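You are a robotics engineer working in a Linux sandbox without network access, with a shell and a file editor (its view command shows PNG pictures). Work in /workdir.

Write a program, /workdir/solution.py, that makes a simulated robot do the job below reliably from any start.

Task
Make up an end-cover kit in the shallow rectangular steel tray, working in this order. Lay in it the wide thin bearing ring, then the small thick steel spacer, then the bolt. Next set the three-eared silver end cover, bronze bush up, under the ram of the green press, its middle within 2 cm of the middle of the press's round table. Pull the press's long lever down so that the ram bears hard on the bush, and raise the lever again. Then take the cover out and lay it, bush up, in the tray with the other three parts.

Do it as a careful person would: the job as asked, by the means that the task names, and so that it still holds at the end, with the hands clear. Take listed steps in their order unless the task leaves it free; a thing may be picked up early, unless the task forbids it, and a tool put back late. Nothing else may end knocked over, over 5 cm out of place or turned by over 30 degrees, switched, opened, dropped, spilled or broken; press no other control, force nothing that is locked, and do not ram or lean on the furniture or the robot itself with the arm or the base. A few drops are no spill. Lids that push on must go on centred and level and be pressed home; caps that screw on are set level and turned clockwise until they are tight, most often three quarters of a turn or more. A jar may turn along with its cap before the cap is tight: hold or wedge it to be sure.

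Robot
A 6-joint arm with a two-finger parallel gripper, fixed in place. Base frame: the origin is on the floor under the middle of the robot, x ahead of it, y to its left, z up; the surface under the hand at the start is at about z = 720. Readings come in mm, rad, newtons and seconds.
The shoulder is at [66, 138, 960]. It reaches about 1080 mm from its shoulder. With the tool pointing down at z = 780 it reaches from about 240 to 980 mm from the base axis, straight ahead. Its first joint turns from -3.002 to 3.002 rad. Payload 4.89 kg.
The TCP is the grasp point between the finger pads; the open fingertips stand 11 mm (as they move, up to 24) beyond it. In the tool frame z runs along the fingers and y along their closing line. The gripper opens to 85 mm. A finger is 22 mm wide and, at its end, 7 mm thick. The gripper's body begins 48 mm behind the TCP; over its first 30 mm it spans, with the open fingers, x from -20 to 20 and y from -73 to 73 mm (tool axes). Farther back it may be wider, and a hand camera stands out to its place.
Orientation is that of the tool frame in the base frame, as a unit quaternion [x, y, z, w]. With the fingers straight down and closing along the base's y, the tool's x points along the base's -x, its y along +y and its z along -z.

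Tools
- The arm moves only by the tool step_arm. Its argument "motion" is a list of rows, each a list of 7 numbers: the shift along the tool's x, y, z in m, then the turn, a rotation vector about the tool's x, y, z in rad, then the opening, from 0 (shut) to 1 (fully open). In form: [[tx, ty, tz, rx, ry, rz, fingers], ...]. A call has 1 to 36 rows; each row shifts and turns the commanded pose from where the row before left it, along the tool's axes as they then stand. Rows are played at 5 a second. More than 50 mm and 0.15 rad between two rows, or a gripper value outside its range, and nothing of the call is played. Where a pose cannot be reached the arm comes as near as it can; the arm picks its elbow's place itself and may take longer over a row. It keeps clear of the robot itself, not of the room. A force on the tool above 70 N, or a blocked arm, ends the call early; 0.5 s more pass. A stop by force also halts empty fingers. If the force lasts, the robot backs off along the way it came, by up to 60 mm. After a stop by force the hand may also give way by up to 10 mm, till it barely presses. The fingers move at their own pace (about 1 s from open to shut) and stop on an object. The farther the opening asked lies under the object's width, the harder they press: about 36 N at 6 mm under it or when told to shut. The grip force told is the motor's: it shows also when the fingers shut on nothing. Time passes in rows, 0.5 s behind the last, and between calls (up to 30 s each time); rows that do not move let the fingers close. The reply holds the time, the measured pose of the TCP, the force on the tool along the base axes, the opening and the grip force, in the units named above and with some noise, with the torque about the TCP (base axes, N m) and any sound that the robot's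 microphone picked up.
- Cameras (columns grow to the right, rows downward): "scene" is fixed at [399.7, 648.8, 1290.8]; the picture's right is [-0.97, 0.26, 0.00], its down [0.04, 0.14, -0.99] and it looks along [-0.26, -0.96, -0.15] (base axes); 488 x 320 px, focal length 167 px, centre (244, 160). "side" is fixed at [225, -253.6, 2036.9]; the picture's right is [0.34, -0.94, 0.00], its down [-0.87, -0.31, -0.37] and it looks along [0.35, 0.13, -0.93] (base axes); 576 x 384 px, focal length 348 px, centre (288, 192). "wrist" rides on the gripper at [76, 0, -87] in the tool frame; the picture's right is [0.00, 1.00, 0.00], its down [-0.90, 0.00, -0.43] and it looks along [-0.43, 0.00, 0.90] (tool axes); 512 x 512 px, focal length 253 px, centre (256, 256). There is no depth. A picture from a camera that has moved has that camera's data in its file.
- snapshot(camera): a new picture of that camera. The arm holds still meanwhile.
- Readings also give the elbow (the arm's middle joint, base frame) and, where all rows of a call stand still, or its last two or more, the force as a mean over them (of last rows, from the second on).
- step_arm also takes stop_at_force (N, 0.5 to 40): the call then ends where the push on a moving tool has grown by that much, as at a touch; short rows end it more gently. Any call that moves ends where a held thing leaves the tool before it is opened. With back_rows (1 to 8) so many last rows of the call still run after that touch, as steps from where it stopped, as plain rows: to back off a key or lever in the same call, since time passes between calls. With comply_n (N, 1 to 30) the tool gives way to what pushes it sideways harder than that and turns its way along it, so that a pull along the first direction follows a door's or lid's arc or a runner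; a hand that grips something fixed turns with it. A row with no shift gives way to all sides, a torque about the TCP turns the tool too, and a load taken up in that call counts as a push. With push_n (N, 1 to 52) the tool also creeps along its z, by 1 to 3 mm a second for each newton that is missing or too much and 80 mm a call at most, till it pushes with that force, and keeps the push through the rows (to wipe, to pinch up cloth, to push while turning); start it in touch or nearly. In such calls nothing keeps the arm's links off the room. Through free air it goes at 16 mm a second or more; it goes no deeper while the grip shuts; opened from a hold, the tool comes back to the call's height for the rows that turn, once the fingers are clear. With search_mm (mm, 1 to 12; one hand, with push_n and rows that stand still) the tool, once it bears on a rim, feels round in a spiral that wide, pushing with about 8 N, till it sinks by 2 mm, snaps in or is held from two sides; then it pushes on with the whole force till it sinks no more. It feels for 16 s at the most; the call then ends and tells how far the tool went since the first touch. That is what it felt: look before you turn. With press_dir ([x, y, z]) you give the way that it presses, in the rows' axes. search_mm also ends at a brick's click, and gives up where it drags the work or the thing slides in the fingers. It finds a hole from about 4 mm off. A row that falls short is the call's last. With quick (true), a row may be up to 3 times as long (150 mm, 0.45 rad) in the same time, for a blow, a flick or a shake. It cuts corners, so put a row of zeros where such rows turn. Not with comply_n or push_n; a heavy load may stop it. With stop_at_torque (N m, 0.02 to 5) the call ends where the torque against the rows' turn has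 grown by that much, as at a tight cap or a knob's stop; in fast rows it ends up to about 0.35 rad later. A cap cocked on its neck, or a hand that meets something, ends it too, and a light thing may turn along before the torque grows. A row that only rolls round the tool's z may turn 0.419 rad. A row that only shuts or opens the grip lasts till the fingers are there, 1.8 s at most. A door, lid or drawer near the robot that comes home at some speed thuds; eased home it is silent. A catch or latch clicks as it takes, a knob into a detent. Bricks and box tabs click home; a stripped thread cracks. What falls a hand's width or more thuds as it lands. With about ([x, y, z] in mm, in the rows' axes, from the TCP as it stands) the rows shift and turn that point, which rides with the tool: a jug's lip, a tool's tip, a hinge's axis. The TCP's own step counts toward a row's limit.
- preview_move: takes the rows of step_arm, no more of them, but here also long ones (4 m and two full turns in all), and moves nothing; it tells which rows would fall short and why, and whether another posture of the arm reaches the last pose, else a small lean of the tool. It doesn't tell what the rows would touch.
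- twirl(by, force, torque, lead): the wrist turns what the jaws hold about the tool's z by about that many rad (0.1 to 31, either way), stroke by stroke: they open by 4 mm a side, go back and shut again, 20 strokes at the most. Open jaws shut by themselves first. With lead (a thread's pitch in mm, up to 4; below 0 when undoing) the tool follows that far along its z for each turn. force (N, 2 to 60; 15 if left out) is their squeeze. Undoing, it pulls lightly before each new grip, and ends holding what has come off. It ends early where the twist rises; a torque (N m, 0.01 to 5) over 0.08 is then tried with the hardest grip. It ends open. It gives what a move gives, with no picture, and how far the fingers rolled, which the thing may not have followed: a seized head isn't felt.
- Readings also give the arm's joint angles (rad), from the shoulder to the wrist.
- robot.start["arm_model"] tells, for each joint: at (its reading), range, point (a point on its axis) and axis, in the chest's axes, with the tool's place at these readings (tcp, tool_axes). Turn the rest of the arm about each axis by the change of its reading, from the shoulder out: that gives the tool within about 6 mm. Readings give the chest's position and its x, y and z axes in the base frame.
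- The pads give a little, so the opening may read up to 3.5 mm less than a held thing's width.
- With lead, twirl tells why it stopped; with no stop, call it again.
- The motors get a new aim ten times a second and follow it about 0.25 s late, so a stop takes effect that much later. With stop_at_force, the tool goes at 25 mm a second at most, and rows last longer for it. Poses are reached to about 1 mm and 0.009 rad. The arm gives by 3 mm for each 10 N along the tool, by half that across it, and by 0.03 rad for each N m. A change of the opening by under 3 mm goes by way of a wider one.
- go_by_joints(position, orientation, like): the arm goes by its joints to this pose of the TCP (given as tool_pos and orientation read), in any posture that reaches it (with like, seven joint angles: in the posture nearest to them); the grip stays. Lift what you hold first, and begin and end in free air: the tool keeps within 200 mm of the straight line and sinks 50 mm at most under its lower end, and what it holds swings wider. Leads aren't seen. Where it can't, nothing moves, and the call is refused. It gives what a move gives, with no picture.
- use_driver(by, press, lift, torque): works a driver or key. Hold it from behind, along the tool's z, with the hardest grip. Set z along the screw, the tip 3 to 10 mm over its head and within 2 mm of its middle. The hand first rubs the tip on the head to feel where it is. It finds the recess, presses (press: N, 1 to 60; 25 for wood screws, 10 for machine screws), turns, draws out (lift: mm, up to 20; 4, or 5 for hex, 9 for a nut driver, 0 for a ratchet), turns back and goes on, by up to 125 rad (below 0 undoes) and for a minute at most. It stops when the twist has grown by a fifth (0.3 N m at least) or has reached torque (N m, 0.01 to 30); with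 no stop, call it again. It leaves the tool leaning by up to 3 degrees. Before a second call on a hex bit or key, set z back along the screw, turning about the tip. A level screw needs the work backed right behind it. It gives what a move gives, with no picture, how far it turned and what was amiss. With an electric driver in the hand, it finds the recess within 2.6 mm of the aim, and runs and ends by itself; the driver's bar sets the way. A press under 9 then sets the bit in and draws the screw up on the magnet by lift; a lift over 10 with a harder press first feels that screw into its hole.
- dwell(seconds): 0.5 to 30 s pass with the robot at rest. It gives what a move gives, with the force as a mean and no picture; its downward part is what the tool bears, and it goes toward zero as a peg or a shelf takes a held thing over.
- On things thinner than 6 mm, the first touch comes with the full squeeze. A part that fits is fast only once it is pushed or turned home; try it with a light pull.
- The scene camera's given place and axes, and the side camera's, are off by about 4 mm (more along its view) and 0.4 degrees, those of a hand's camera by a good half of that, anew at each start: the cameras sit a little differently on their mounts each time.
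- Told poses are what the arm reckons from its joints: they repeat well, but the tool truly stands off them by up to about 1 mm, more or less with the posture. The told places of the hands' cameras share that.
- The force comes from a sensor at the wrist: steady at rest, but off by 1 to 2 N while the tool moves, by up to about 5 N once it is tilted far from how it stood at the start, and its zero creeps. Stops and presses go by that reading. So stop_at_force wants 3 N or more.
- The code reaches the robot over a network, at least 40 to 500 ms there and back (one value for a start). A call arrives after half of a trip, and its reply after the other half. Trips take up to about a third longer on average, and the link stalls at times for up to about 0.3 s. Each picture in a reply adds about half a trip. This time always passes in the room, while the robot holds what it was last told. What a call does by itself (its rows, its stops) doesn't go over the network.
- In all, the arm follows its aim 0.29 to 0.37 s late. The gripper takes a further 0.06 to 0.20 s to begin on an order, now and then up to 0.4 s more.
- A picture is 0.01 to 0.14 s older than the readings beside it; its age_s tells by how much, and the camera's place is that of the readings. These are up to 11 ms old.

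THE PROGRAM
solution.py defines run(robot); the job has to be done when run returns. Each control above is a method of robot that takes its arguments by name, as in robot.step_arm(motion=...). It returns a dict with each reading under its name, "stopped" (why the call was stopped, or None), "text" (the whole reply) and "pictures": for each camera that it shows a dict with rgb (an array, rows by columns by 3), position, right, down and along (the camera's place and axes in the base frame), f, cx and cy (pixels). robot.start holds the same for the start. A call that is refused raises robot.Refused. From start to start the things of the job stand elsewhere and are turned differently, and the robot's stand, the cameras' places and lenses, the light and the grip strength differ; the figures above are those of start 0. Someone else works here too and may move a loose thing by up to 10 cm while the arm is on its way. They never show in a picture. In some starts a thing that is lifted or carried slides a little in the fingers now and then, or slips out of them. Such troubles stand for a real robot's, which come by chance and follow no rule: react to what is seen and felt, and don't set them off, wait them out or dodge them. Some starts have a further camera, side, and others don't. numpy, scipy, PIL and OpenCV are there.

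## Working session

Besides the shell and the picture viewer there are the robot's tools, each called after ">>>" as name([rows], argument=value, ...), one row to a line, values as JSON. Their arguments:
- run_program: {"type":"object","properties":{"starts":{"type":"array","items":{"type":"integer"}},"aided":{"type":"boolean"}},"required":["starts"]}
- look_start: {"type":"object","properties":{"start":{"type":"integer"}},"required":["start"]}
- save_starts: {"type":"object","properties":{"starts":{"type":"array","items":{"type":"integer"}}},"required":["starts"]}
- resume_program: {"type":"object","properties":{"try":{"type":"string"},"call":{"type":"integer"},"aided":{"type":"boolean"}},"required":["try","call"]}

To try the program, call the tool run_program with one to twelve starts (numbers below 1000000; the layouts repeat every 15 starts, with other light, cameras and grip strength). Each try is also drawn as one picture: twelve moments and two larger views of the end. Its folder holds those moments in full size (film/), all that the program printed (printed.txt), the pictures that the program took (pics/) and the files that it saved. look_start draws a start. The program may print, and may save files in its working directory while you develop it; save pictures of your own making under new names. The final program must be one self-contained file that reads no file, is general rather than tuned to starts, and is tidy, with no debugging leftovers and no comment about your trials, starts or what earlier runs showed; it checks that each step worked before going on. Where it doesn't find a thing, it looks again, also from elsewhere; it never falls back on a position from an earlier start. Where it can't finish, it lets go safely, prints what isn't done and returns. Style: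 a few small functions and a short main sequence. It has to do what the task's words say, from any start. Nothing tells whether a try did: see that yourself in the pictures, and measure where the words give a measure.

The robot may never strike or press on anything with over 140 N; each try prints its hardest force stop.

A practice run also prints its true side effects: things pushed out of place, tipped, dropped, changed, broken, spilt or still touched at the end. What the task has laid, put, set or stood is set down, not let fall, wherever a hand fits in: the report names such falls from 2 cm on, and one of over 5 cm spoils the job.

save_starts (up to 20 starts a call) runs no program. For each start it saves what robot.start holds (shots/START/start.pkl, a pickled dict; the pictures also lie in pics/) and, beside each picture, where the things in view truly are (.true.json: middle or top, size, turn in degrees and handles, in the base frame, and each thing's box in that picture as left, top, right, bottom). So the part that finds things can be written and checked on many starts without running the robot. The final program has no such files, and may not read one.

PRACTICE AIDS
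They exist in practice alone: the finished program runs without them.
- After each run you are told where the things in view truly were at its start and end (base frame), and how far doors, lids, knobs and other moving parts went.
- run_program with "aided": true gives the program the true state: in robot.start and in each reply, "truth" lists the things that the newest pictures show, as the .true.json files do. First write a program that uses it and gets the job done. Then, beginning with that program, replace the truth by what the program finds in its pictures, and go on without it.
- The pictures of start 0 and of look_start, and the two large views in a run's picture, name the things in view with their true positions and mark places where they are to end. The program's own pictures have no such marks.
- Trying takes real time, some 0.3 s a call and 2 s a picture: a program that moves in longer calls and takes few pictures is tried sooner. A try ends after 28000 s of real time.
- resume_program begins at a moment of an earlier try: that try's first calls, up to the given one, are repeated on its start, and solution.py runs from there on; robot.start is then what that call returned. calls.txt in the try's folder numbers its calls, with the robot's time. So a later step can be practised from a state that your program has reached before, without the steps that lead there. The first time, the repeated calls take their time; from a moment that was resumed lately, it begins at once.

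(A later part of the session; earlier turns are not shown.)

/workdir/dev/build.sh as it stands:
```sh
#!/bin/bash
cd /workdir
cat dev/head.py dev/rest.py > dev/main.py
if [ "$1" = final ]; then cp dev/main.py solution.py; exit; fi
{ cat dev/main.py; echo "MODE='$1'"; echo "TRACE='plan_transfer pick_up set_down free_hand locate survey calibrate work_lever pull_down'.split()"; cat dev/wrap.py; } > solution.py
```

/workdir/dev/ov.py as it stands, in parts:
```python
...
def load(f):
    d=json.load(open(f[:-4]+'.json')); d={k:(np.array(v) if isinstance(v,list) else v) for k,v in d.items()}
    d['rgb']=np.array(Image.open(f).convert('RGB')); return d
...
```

>>> run_program(starts=[206,203,209,196,197,198,202,204], aided=true)

```text
start 206: the program ran to its end; ended at 469 s after 191 calls; force stops 0; side effects: none; picture: runs/021_start206/film.png
truly, at the start (base frame, mm): bearing outer ring middle [523.0, -120.0, 728.0], turned -49.0 degrees; steel drip tray middle [523.0, 345.0, 732.0], turned 135.0 degrees; steel spacer middle [554.0, 65.0, 729.0], turned 151.0 degrees; bolt middle [282.0, 250.0, 729.0], turned 163.0 degrees; bearing end cover middle [469.0, 130.0, 730.0], turned 41.0 degrees; arbor press table top [693.0, 269.0, 760.0], turned -45.0 degrees; press lever middle [807.0, 300.0, 1086.0], turned to -0.0 degrees (shut 0.0, open 118.0); steel drip tray top [523.0, 345.0, 723.0], turned 135.0 degrees
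truly, at the end (base frame, mm): bearing outer ring middle [546.0, 395.0, 732.0], turned 12.0 degrees; steel drip tray middle [523.0, 345.0, 732.0], turned 135.0 degrees; steel spacer middle [573.0, 334.0, 733.0], turned 136.0 degrees; bolt middle [517.0, 270.0, 733.0], turned 28.0 degrees; bearing end cover middle [480.0, 330.0, 734.0], turned -64.0 degrees; arbor press table top [693.0, 269.0, 760.0], turned -45.0 degrees; press lever middle [807.0, 300.0, 1086.0], turned to -0.0 degrees (shut 0.0, open 118.0); steel drip tray top [523.0, 345.0, 723.0], turned 135.0 degrees; gauge lifting lever middle [402.0, 439.0, 858.0], turned to -0.0 degrees (shut 0.0, open 60.0); bronze bush middle [480.0, 330.0, 734.0], slid to 10.7 (shut 0.0, open 11.0); gauge plunger middle [368.0, 467.0, 801.0], slid to -0.0 (shut 0.0, open 37.0); red degreaser wick tin middle [490.0, 590.0, 744.0], turned -45.0 degrees; press ram middle [693.0, 269.0, 926.0], slid to 0.0 (shut 0.0, open 45.0); bolts drawer middle [145.0, 329.0, 597.0], slid to 0.0 (shut 0.0, open 360.0)
truly, parts that move: press lever turns from 0 (shut) to 118 (open) degrees: -0 at the start, -0 to 109.5 on the way, -0 at the end; press ram slides from 0 (shut) to 45 (open) mm: 0 at the start, 0 to 38.2 on the way, 0 at the end; heater switch turns from 0 (shut) to 90 (open) degrees: 0 at the start, 0 to 0 on the way, 0 at the end; bronze bush slides from 0 (shut) to 11 (open) mm: 0 at the start, 0 to 10.7 on the way, 10.7 at the end; gauge lifting lever turns from 0 (shut) to 60 (open) degrees: -0 at the start, -0 to -0 on the way, -0 at the end; gauge plunger slides from 0 (shut) to 37 (open) mm: -0 at the start, -0 to -0 on the way, -0 at the end; safety gear drawer slides from 0 (shut) to 360 (open) mm: 0 at the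 start, 0 to 0 on the way, 0 at the end; black clamp lever turns from 0 (shut) to 90 (open) degrees: 0 at the start, 0 to 0 on the way, 0 at the end
Trying again: the end cover slipped out of the fingers.
The kit is made up.

start 203: the program ran to its end; ended at 481 s after 192 calls; force stops 0; side effects: none; picture: runs/021_start203/film.png
truly, at the start (base frame, mm): bearing outer ring middle [492.0, -439.0, 728.0], turned 54.0 degrees; steel drip tray middle [962.0, -246.0, 732.0], turned 48.0 degrees; steel spacer middle [377.0, -326.0, 729.0], turned 163.0 degrees; bolt middle [606.0, -278.0, 729.0], turned -125.0 degrees; bearing end cover middle [473.0, -119.0, 730.0], turned 1.0 degrees; arbor press table top [780.0, -450.0, 760.0], turned -90.0 degrees; press lever middle [883.0, -509.0, 1086.0], turned to -0.0 degrees (shut 0.0, open 118.0); steel drip tray top [962.0, -246.0, 723.0], turned 48.0 degrees
truly, at the end (base frame, mm): bearing outer ring middle [1013.0, -268.0, 732.0], turned 80.0 degrees; steel drip tray middle [962.0, -246.0, 732.0], turned 48.0 degrees; steel spacer middle [952.0, -290.0, 733.0], turned -120.0 degrees; bolt middle [888.0, -243.0, 733.0], turned -59.0 degrees; bearing end cover middle [946.0, -205.0, 734.0], turned -57.0 degrees; arbor press table top [780.0, -450.0, 760.0], turned -90.0 degrees; press lever middle [883.0, -509.0, 1086.0], turned to -0.0 degrees (shut 0.0, open 118.0); steel drip tray top [962.0, -246.0, 723.0], turned 48.0 degrees; bronze bush middle [946.0, -205.0, 734.0], slid to 10.6 (shut 0.0, open 11.0); red degreaser wick tin middle [950.0, -31.0, 744.0], turned -90.0 degrees; gauge lifting lever middle [695.0, -124.0, 858.0], turned to -0.0 degrees (shut 0.0, open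 60.0); gauge plunger middle [690.0, -80.0, 801.0], slid to -0.0 (shut 0.0, open 37.0); press ram middle [780.0, -450.0, 926.0], slid to 0.0 (shut 0.0, open 45.0)
truly, parts that move: press lever turns from 0 (shut) to 118 (open) degrees: -0 at the start, -0 to 109.4 on the way, -0 at the end; press ram slides from 0 (shut) to 45 (open) mm: 0 at the start, 0 to 38.2 on the way, 0 at the end; heater switch turns from 0 (shut) to 90 (open) degrees: 0 at the start, 0 to 0 on the way, 0 at the end; safety gear drawer slides from 0 (shut) to 360 (open) mm: 0 at the start, 0 to 0 on the way, 0 at the end; gauge lifting lever turns from 0 (shut) to 60 (open) degrees: -0 at the start, -0 to -0 on the way, -0 at the end; gauge plunger slides from 0 (shut) to 37 (open) mm: -0 at the start, -0 to -0 on the way, -0 at the end; bronze bush slides from 0 (shut) to 11 (open) mm: 0 at the start, 0 to 10.6 on the way, 10.6 at the end; black clamp lever turns from 0 (shut) to 90 (open) degrees: 0 at the start, 0 to 0 on the way, 0 at the end
Trying again: the bearing ring is no longer where it was.
The kit is made up.

start 209: the program ran to its end; ended at 560 s after 192 calls; force stops 0; side effects: none; picture: runs/021_start209/film.png
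truly, at the start (base frame, mm): bearing outer ring middle [564.0, -360.0, 728.0], turned -147.0 degrees; steel drip tray middle [840.0, -148.0, 732.0], turned 86.0 degrees; steel spacer middle [365.0, -434.0, 729.0], turned -41.0 degrees; bolt middle [497.0, -153.0, 729.0], turned -2.0 degrees; bearing end cover middle [390.0, -230.0, 730.0], turned -175.0 degrees; arbor press table top [730.0, -350.0, 760.0], turned -90.0 degrees; press lever middle [833.0, -409.0, 1086.0], turned to -0.0 degrees (shut 0.0, open 118.0); steel drip tray top [840.0, -148.0, 723.0], turned 86.0 degrees
truly, at the end (base frame, mm): bearing outer ring middle [891.0, -133.0, 732.0], turned -121.0 degrees; steel drip tray middle [840.0, -148.0, 732.0], turned 86.0 degrees; steel spacer middle [872.0, -196.0, 733.0], turned -23.0 degrees; bolt middle [823.0, -100.0, 733.0], turned -19.0 degrees; bearing end cover middle [797.0, -167.0, 734.0], turned 107.0 degrees; arbor press table top [730.0, -350.0, 760.0], turned -90.0 degrees; press lever middle [833.0, -409.0, 1086.0], turned to -0.0 degrees (shut 0.0, open 118.0); steel drip tray top [840.0, -148.0, 723.0], turned 86.0 degrees; bronze bush middle [797.0, -167.0, 734.0], slid to 10.7 (shut 0.0, open 11.0); gauge lifting lever middle [645.0, -24.0, 858.0], turned to -0.0 degrees (shut 0.0, open 60.0); red degreaser wick tin middle [791.0, 20.0, 744.0], turned -90.0 degrees; press ram middle [730.0, -350.0, 926.0], slid to 0.0 (shut 0.0, open 45.0); gauge plunger middle [640.0, 20.0, 801.0], slid to -0.0 (shut 0.0, open 37.0)
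truly, parts that move: press lever turns from 0 (shut) to 118 (open) degrees: -0 at the start, -0 to 109.5 on the way, -0 at the end; press ram slides from 0 (shut) to 45 (open) mm: 0 at the start, 0 to 38.2 on the way, 0 at the end; heater switch turns from 0 (shut) to 90 (open) degrees: 0 at the start, 0 to 0 on the way, 0 at the end; bronze bush slides from 0 (shut) to 11 (open) mm: 0 at the start, 0 to 10.7 on the way, 10.7 at the end; safety gear drawer slides from 0 (shut) to 360 (open) mm: 0 at the start, 0 to 0 on the way, 0 at the end; gauge lifting lever turns from 0 (shut) to 60 (open) degrees: -0 at the start, -0 to -0 on the way, -0 at the end; gauge plunger slides from 0 (shut) to 37 (open) mm: -0 at the start, -0 to -0 on the way, -0 at the end; bolts drawer slides from 0 (shut) to 360 (open) mm: 0 at the start, 0 to 0 on the way, 0 at the end
Trying again: the spacer slipped out of the fingers.
The kit is made up.

start 196: the program ran to its end; ended at 413 s after 179 calls; force stops 0; side effects: none; picture: runs/021_start196/film.png
truly, at the start (base frame, mm): bearing outer ring middle [520.0, -374.0, 728.0], turned 175.0 degrees; steel drip tray middle [905.0, -237.0, 732.0], turned 88.0 degrees; steel spacer middle [278.0, -222.0, 729.0], turned -28.0 degrees; bolt middle [461.0, -60.0, 729.0], turned 64.0 degrees; bearing end cover middle [543.0, -253.0, 730.0], turned 91.0 degrees; arbor press table top [730.0, -400.0, 760.0], turned -90.0 degrees; press lever middle [833.0, -459.0, 1086.0], turned to -0.0 degrees (shut 0.0, open 118.0); steel drip tray top [905.0, -237.0, 723.0], turned 88.0 degrees
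truly, at the end (base frame, mm): bearing outer ring middle [957.0, -214.0, 732.0], turned 172.0 degrees; steel drip tray middle [905.0, -237.0, 732.0], turned 88.0 degrees; steel spacer middle [930.0, -281.0, 733.0], turned 90.0 degrees; bolt middle [854.0, -284.0, 733.0], turned 161.0 degrees; bearing end cover middle [866.0, -215.0, 734.0], turned 155.0 degrees; arbor press table top [730.0, -400.0, 760.0], turned -90.0 degrees; press lever middle [833.0, -459.0, 1086.0], turned to -0.0 degrees (shut 0.0, open 118.0); steel drip tray top [905.0, -237.0, 723.0], turned 88.0 degrees; bronze bush middle [866.0, -215.0, 734.0], slid to 10.7 (shut 0.0, open 11.0); red degreaser wick tin middle [834.0, -30.0, 744.0], turned -90.0 degrees; gauge lifting lever middle [645.0, -74.0, 858.0], turned to -0.0 degrees (shut 0.0, open 60.0); gauge plunger middle [640.0, -30.0, 801.0], slid to -0.0 (shut 0.0, open 37.0); press ram middle [730.0, -400.0, 926.0], slid to 0.0 (shut 0.0, open 45.0)
truly, parts that move: press lever turns from 0 (shut) to 118 (open) degrees: -0 at the start, -0 to 109.5 on the way, -0 at the end; press ram slides from 0 (shut) to 45 (open) mm: 0 at the start, 0 to 38.2 on the way, 0 at the end; heater switch turns from 0 (shut) to 90 (open) degrees: 0 at the start, 0 to 0 on the way, 0 at the end; bronze bush slides from 0 (shut) to 11 (open) mm: 0 at the start, 0 to 10.7 on the way, 10.7 at the end; safety gear drawer slides from 0 (shut) to 360 (open) mm: 0 at the start, 0 to 0 on the way, 0 at the end; gauge lifting lever turns from 0 (shut) to 60 (open) degrees: -0 at the start, -0 to -0 on the way, -0 at the end; gauge plunger slides from 0 (shut) to 37 (open) mm: -0 at the start, -0 to -0 on the way, -0 at the end; gauge power key slides from 0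 (shut) to 2 (open) mm: -0 at the start, -0 to -0 on the way, -0 at the end
The kit is made up.

start 197: the program ran to its end; ended at 425 s after 177 calls; force stops 0; side effects: none; picture: runs/021_start197/film.png
truly, at the start (base frame, mm): bearing outer ring middle [623.0, -275.0, 728.0], turned -47.0 degrees; steel drip tray middle [911.0, -150.0, 732.0], turned -98.0 degrees; steel spacer middle [571.0, -494.0, 729.0], turned -112.0 degrees; bolt middle [530.0, -31.0, 729.0], turned 1.0 degrees; bearing end cover middle [510.0, -142.0, 730.0], turned -96.0 degrees; arbor press table top [780.0, -350.0, 760.0], turned -90.0 degrees; press lever middle [883.0, -409.0, 1086.0], turned to -0.0 degrees (shut 0.0, open 118.0); steel drip tray top [911.0, -150.0, 723.0], turned -98.0 degrees
truly, at the end (base frame, mm): bearing outer ring middle [958.0, -127.0, 732.0], turned -53.0 degrees; steel drip tray middle [911.0, -150.0, 732.0], turned -98.0 degrees; steel spacer middle [962.0, -194.0, 733.0], turned -105.0 degrees; bolt middle [862.0, -95.0, 733.0], turned 6.0 degrees; bearing end cover middle [868.0, -167.0, 734.0], turned -29.0 degrees; arbor press table top [780.0, -350.0, 760.0], turned -90.0 degrees; press lever middle [883.0, -409.0, 1086.0], turned to -0.0 degrees (shut 0.0, open 118.0); steel drip tray top [911.0, -150.0, 723.0], turned -98.0 degrees; bronze bush middle [868.0, -167.0, 734.0], slid to 10.7 (shut 0.0, open 11.0); gauge lifting lever middle [695.0, -24.0, 858.0], turned to -0.0 degrees (shut 0.0, open 60.0); red degreaser wick tin middle [919.0, 20.0, 744.0], turned -90.0 degrees; press ram middle [780.0, -350.0, 926.0], slid to 0.0 (shut 0.0, open 45.0); gauge plunger middle [690.0, 20.0, 801.0], slid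 to -0.0 (shut 0.0, open 37.0)
truly, parts that move: press lever turns from 0 (shut) to 118 (open) degrees: -0 at the start, -0 to 109.4 on the way, -0 at the end; press ram slides from 0 (shut) to 45 (open) mm: 0 at the start, 0 to 38.2 on the way, 0 at the end; heater switch turns from 0 (shut) to 90 (open) degrees: 0 at the start, 0 to 0 on the way, 0 at the end; safety gear drawer slides from 0 (shut) to 360 (open) mm: 0 at the start, 0 to 0 on the way, 0 at the end; bronze bush slides from 0 (shut) to 11 (open) mm: 0 at the start, 0 to 10.7 on the way, 10.7 at the end; gauge lifting lever turns from 0 (shut) to 60 (open) degrees: -0 at the start, -0 to -0 on the way, -0 at the end; gauge plunger slides from 0 (shut) to 37 (open) mm: -0 at the start, -0 to -0 on the way, -0 at the end; black clamp lever turns from 0 (shut) to 90 (open) degrees: 0 at the start, 0 to 0 on the way, 0 at the end
The kit is made up.

start 198: the program ran to its end; ended at 421 s after 181 calls; force stops 0; side effects: none; picture: runs/021_start198/film.png
truly, at the start (base frame, mm): bearing outer ring middle [518.0, -534.0, 728.0], turned -127.0 degrees; steel drip tray middle [659.0, -687.0, 732.0], turned -135.0 degrees; steel spacer middle [214.0, -633.0, 729.0], turned 95.0 degrees; bolt middle [319.0, -323.0, 729.0], turned -145.0 degrees; bearing end cover middle [439.0, -354.0, 730.0], turned -127.0 degrees; arbor press table top [445.0, -728.0, 760.0], turned -135.0 degrees; press lever middle [476.0, -843.0, 1086.0], turned to -0.0 degrees (shut 0.0, open 118.0); steel drip tray top [659.0, -687.0, 723.0], turned -135.0 degrees
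truly, at the end (base frame, mm): bearing outer ring middle [703.0, -712.0, 732.0], turned -146.0 degrees; steel drip tray middle [659.0, -687.0, 732.0], turned -135.0 degrees; steel spacer middle [692.0, -649.0, 733.0], turned 66.0 degrees; bolt middle [649.0, -608.0, 733.0], turned -15.0 degrees; bearing end cover middle [618.0, -672.0, 734.0], turned -96.0 degrees; arbor press table top [445.0, -728.0, 760.0], turned -135.0 degrees; press lever middle [476.0, -843.0, 1086.0], turned to -0.0 degrees (shut 0.0, open 118.0); steel drip tray top [659.0, -687.0, 723.0], turned -135.0 degrees; bronze bush middle [618.0, -672.0, 734.0], slid to 10.7 (shut 0.0, open 11.0); press ram middle [445.0, -728.0, 926.0], slid to 0.0 (shut 0.0, open 45.0); gauge lifting lever middle [616.0, -438.0, 858.0], turned to -0.0 degrees (shut 0.0, open 60.0); red degreaser wick tin middle [786.0, -546.0, 744.0], turned -135.0 degrees; gauge plunger middle [643.0, -403.0, 801.0], slid to -0.0 (shut 0.0, open 37.0)
truly, parts that move: press lever turns from 0 (shut) to 118 (open) degrees: -0 at the start, -0 to 109.5 on the way, -0 at the end; press ram slides from 0 (shut) to 45 (open) mm: 0 at the start, 0 to 38.2 on the way, 0 at the end; heater switch turns from 0 (shut) to 90 (open) degrees: 0 at the start, 0 to 0 on the way, 0 at the end; safety gear drawer slides from 0 (shut) to 360 (open) mm: 0 at the start, 0 to 0 on the way, 0 at the end; gauge lifting lever turns from 0 (shut) to 60 (open) degrees: -0 at the start, -0 to -0 on the way, -0 at the end; bronze bush slides from 0 (shut) to 11 (open) mm: 0 at the start, 0 to 10.7 on the way, 10.7 at the end; gauge plunger slides from 0 (shut) to 37 (open) mm: -0 at the start, -0 to -0 on the way, -0 at the end; black clamp lever turns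 from 0 (shut) to 90 (open) degrees: 0 at the start, 0 to 0 on the way, 0 at the end
The kit is made up.

start 202: the program ran to its end; ended at 466 s after 189 calls; force stops 0; side effects: none; picture: runs/021_start202/film.png
truly, at the start (base frame, mm): bearing outer ring middle [657.0, 291.0, 728.0], turned 147.0 degrees; steel drip tray middle [436.0, 804.0, 732.0], turned -15.0 degrees; steel spacer middle [749.0, 406.0, 729.0], turned 97.0 degrees; bolt middle [293.0, 380.0, 729.0], turned -63.0 degrees; bearing end cover middle [474.0, 589.0, 730.0], turned -6.0 degrees; arbor press table top [600.0, 630.0, 760.0], turned 0.0 degrees; press lever middle [659.0, 733.0, 1086.0], turned to -0.0 degrees (shut 0.0, open 118.0); steel drip tray top [436.0, 804.0, 723.0], turned -15.0 degrees
truly, at the end (base frame, mm): bearing outer ring middle [426.0, 861.0, 732.0], turned 166.0 degrees; steel drip tray middle [436.0, 804.0, 732.0], turned -15.0 degrees; steel spacer middle [492.0, 844.0, 733.0], turned 98.0 degrees; bolt middle [383.0, 798.0, 733.0], turned -121.0 degrees; bearing end cover middle [445.0, 761.0, 734.0], turned 23.0 degrees; arbor press table top [600.0, 630.0, 760.0], turned 0.0 degrees; press lever middle [659.0, 733.0, 1086.0], turned to -0.0 degrees (shut 0.0, open 118.0); steel drip tray top [436.0, 804.0, 723.0], turned -15.0 degrees; bronze bush middle [445.0, 761.0, 734.0], slid to 10.7 (shut 0.0, open 11.0); press ram middle [600.0, 630.0, 926.0], slid to 0.0 (shut 0.0, open 45.0); red degreaser wick tin middle [230.0, 759.0, 744.0], turned 0.0 degrees; gauge lifting lever middle [274.0, 545.0, 858.0], turned to -0.0 degrees (shut 0.0, open 60.0); gauge plunger middle [230.0, 540.0, 801.0], slid to -0.0 (shut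 0.0, open 37.0)
truly, parts that move: press lever turns from 0 (shut) to 118 (open) degrees: -0 at the start, -0 to 109.5 on the way, -0 at the end; press ram slides from 0 (shut) to 45 (open) mm: 0 at the start, 0 to 38.2 on the way, 0 at the end; heater switch turns from 0 (shut) to 90 (open) degrees: 0 at the start, 0 to 0 on the way, 0 at the end; safety gear drawer slides from 0 (shut) to 360 (open) mm: 0 at the start, 0 to 0 on the way, 0 at the end; gauge lifting lever turns from 0 (shut) to 60 (open) degrees: -0 at the start, -0 to -0 on the way, -0 at the end; bronze bush slides from 0 (shut) to 11 (open) mm: 0 at the start, 0 to 10.7 on the way, 10.7 at the end; gauge plunger slides from 0 (shut) to 37 (open) mm: -0 at the start, -0 to -0 on the way, -0 at the end; black clamp lever turns from 0 (shut) to 90 (open) degrees: 0 at the start, 0 to 0 on the way, 0 at the end
Trying again: the bearing ring is no longer where it was.
The kit is made up.

start 204: the program ran to its end; ended at 472 s after 177 calls; force stops 0; side effects: none; picture: runs/021_start204/film.png
truly, at the start (base frame, mm): bearing outer ring middle [488.0, -276.0, 728.0], turned 156.0 degrees; steel drip tray middle [949.0, -78.0, 732.0], turned -99.0 degrees; steel spacer middle [646.0, -155.0, 729.0], turned 150.0 degrees; bolt middle [335.0, -205.0, 729.0], turned -100.0 degrees; bearing end cover middle [485.0, 40.0, 730.0], turned 180.0 degrees; arbor press table top [780.0, -250.0, 760.0], turned -90.0 degrees; press lever middle [883.0, -309.0, 1086.0], turned to -0.0 degrees (shut 0.0, open 118.0); steel drip tray top [949.0, -78.0, 723.0], turned -99.0 degrees
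truly, at the end (base frame, mm): bearing outer ring middle [1005.0, -69.0, 732.0], turned 162.0 degrees; steel drip tray middle [949.0, -78.0, 732.0], turned -99.0 degrees; steel spacer middle [968.0, -126.0, 733.0], turned 94.0 degrees; bolt middle [886.0, -116.0, 733.0], turned 155.0 degrees; bearing end cover middle [913.0, -52.0, 734.0], turned -130.0 degrees; arbor press table top [780.0, -250.0, 760.0], turned -90.0 degrees; press lever middle [883.0, -309.0, 1086.0], turned to -0.0 degrees (shut 0.0, open 118.0); steel drip tray top [949.0, -78.0, 723.0], turned -99.0 degrees; bronze bush middle [913.0, -52.0, 734.0], slid to 10.7 (shut 0.0, open 11.0); red degreaser wick tin middle [950.0, 157.0, 744.0], turned -90.0 degrees; gauge lifting lever middle [695.0, 76.0, 858.0], turned to -0.0 degrees (shut 0.0, open 60.0); press ram middle [780.0, -250.0, 926.0], slid to 0.0 (shut 0.0, open 45.0)
truly, parts that move: press lever turns from 0 (shut) to 118 (open) degrees: -0 at the start, -0 to 109.4 on the way, -0 at the end; press ram slides from 0 (shut) to 45 (open) mm: 0 at the start, 0 to 38.2 on the way, 0 at the end; heater switch turns from 0 (shut) to 90 (open) degrees: 0 at the start, 0 to 0 on the way, 0 at the end; safety gear drawer slides from 0 (shut) to 360 (open) mm: 0 at the start, 0 to 0 on the way, 0 at the end; gauge lifting lever turns from 0 (shut) to 60 (open) degrees: -0 at the start, -0 to -0 on the way, -0 at the end; bronze bush slides from 0 (shut) to 11 (open) mm: 0 at the start, 0 to 10.7 on the way, 10.7 at the end; gauge plunger slides from 0 (shut) to 37 (open) mm: -0 at the start, -0 to -0 on the way, -0 at the end; gauge power key slides from 0 (shut) to 2 (open) mm: -0 at the start, -0 to -0 on the way, -0 at the end
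The kit is made up.
```

```bash
cd /workdir; grep -c leant runs/021_*/log.txt; grep -h -o 'heard: [a-z, ]*' runs/021_*/log.txt | sort | uniq -c; for d in runs/021_*; do echo $d; python - $d <<'E'
import sys,re,numpy as np,pickle
L=open(sys.argv[1]+'/log.txt').read().split('\n')
i=[k for k,l in enumerate(L) if l.startswith('> work_lever')][0]
j=[k for k,l in enumerate(L) if k>i and l.startswith('> locate')][0]
F=[(np.linalg.norm(eval(re.search(r'F=(\[.*?\])',l).group(1))),float(re.search(r'w=([\d.]+)',l).group(1))) for l in L[i:j] if 'F=' in l]
print('  lever max F %.0f'%max(F)[0],'w',max(F)[1],'stops',sum('stopped' in l for l in L[i:j]))
P,C=pickle.load(open(sys.argv[1]+'/rec.pkl','rb'))
c=[c for c in C if c['name']=='end cover' and c['truth'] is not None and c['truth'][2,3]>750]
pr=[p['truth']['press']['top'] for p in P if 'press' in p['truth']][0]
print('  cover off the table middle',[round(float(np.hypot(x['truth'][0,3]-pr[0],x['truth'][1,3]-pr[1])),1) for x in c])
print('  min close fits',{n:round(min(x['fit'] for x in C if x['name']==n and x['radius']==130),2) for n in ('press','tray','bearing ring','spacer','bolt','end cover')})
E
done
```

```text
runs/021_start196/log.txt:0
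runs/021_start197/log.txt:0
runs/021_start198/log.txt:0
runs/021_start202/log.txt:0
runs/021_start203/log.txt:0
runs/021_start204/log.txt:0
runs/021_start206/log.txt:0
runs/021_start209/log.txt:0
runs/021_start196
  lever max F 54 w 85.5 stops 1
  cover off the table middle [1.0, 1.0]
  min close fits {'press': np.float64(0.52), 'tray': np.float64(0.59), 'bearing ring': np.float64(0.63), 'spacer': np.float64(0.54), 'bolt': np.float64(0.44), 'end cover': np.float64(0.56)}
runs/021_start197
  lever max F 47 w 85.7 stops 1
  cover off the table middle [2.2, 2.2]
  min close fits {'press': np.float64(0.49), 'tray': np.float64(0.66), 'bearing ring': np.float64(0.67), 'spacer': np.float64(0.68), 'bolt': np.float64(0.44), 'end cover': np.float64(0.49)}
runs/021_start198
  lever max F 55 w 85.6 stops 1
  cover off the table middle [2.2, 2.2]
  min close fits {'press': np.float64(0.43), 'tray': np.float64(0.66), 'bearing ring': np.float64(0.66), 'spacer': np.float64(0.68), 'bolt': np.float64(0.35), 'end cover': np.float64(0.58)}
runs/021_start202
  lever max F 52 w 85.5 stops 1
  cover off the table middle [1.4, 1.4]
  min close fits {'press': np.float64(0.44), 'tray': np.float64(0.65), 'bearing ring': np.float64(0.55), 'spacer': np.float64(0.62), 'bolt': np.float64(0.33), 'end cover': np.float64(0.56)}
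runs/021_start203
  lever max F 49 w 85.5 stops 1
  cover off the table middle [1.0, 1.0]
  min close fits {'press': np.float64(0.55), 'tray': np.float64(0.65), 'bearing ring': np.float64(0.67), 'spacer': np.float64(0.75), 'bolt': np.float64(0.4), 'end cover': np.float64(0.58)}
runs/021_start204
  lever max F 47 w 85.5 stops 1
  cover off the table middle [2.0, 2.0]
  min close fits {'press': np.float64(0.46), 'tray': np.float64(0.59), 'bearing ring': np.float64(0.64), 'spacer': np.float64(0.73), 'bolt': np.float64(0.38), 'end cover': np.float64(0.54)}
runs/021_start206
  lever max F 54 w 86.5 stops 1
  cover off the table middle [1.4, 1.4]
  min close fits {'press': np.float64(0.4), 'tray': np.float64(0.58), 'bearing ring': np.float64(0.61), 'spacer': np.float64(0.72), 'bolt': np.float64(0.41), 'end cover': np.float64(0.53)}
runs/021_start209
  lever max F 54 w 85.6 stops 1
  cover off the table middle [1.0, 1.0]
  min close fits {'press': np.float64(0.35), 'tray': np.float64(0.64), 'bearing ring': np.float64(0.61), 'spacer': np.float64(0.63), 'bolt': np.float64(0.47), 'end cover': np.float64(0.58)}
```

```bash
cd /workdir; dev/build.sh final; wc -l solution.py; awk 'length>120' solution.py | wc -l; python -m pyflakes solution.py 2>&1 | head; python - <<'E'
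import ast,re
s=open('/workdir/solution.py').read(); t=ast.parse(s)
names=set()
for n in ast.walk(t):
    if isinstance(n,(ast.FunctionDef,ast.ClassDef)): names.add(n.name)
for n in t.body:
    if isinstance(n,ast.Assign):
        for x in ast.walk(n):
            if isinstance(x,ast.Name) and isinstance(x.ctx,ast.Store): names.add(x.id)
print('used once:',[n for n in names if len(re.findall(r'\b'+n+r'\b',s))<2])
print('longest:',sorted(((n.end_lineno-n.lineno+1,n.name) for n in ast.walk(t) if isinstance(n,ast.FunctionDef)),reverse=True)[:8])
E
grep -n -i -E 'open\(|pickle|truth|debug|trial|start [0-9]|earlier run' solution.py; grep -n '#' solution.py | cut -c1-150 | head -50
```

```text
1011 solution.py
0
python3.13: No module named pyflakes
used once: ['run']
longest: [(27, 'route'), (23, 'pick_up'), (23, 'look_at'), (22, 'match'), (21, '__init__'), (18, 'plan_transfer'), (18, 'locate'), (18, 'joints_for')]
17:# ------------------------------------------------------------------ frames
65:# ------------------------------------------------------------------ what the things look like
66:# A thing's frame lies under its middle, on what it stands on. A mark (x, y, z, cue, weight) is a
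67:# point where a picture should show an edge (the cue is its normal's angle) or a colour; a weight
68:# below zero says that it should not. A block (x0, x1, y0, y1, z0, z1, rounding) is solid.
130:TUMBLES = {RING: (15, 30, 90), SPACER: (20, 40, 90), BOLT: (-25, 25), COVER: (12, 24, 36)}  # tilts after a fall
135:# The bench that the press is bolted to, in the press's frame: its top, and the room to be left to
136:# the other equipment on and behind it.
178:# ------------------------------------------------------------------ the arm's shape and reach
188:# A ball (x, y, z, radius, margin) covers a piece of a link, and wants its margin free around it.
284:# ------------------------------------------------------------------ finding things in pictures
366:# ------------------------------------------------------------------ the robot at its bench
367:Hold = namedtuple("Hold", "name width tool")  # a part, its width between the pads, the tool's frame in the part's
377:        self.fallen, self.misses = {}, []  # where parts slipped out, and where reaching for one was in vain
513:# ------------------------------------------------------------------ looking for things
659:# ------------------------------------------------------------------ planning a transfer
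660:# A grip has a width, and a frame in the part's that lies level with the pads' lowest corner. The
661:# first of a part's grips is the usual one; the others are for when it lies close to something.
668:ROOMY, TIGHT = (22, 0.0), (12, -2.5)  # how much wider than the part the fingers open, and the slack
775:# ------------------------------------------------------------------ taking and setting down
893:# ------------------------------------------------------------------ the lever
894:FREE_TRAVEL, BUSH_MET, BUSH_HOME, LEVER_END = 68.0, 95.0, 105.0, 114.5  # angles of the lever
993:# ------------------------------------------------------------------ the job
```

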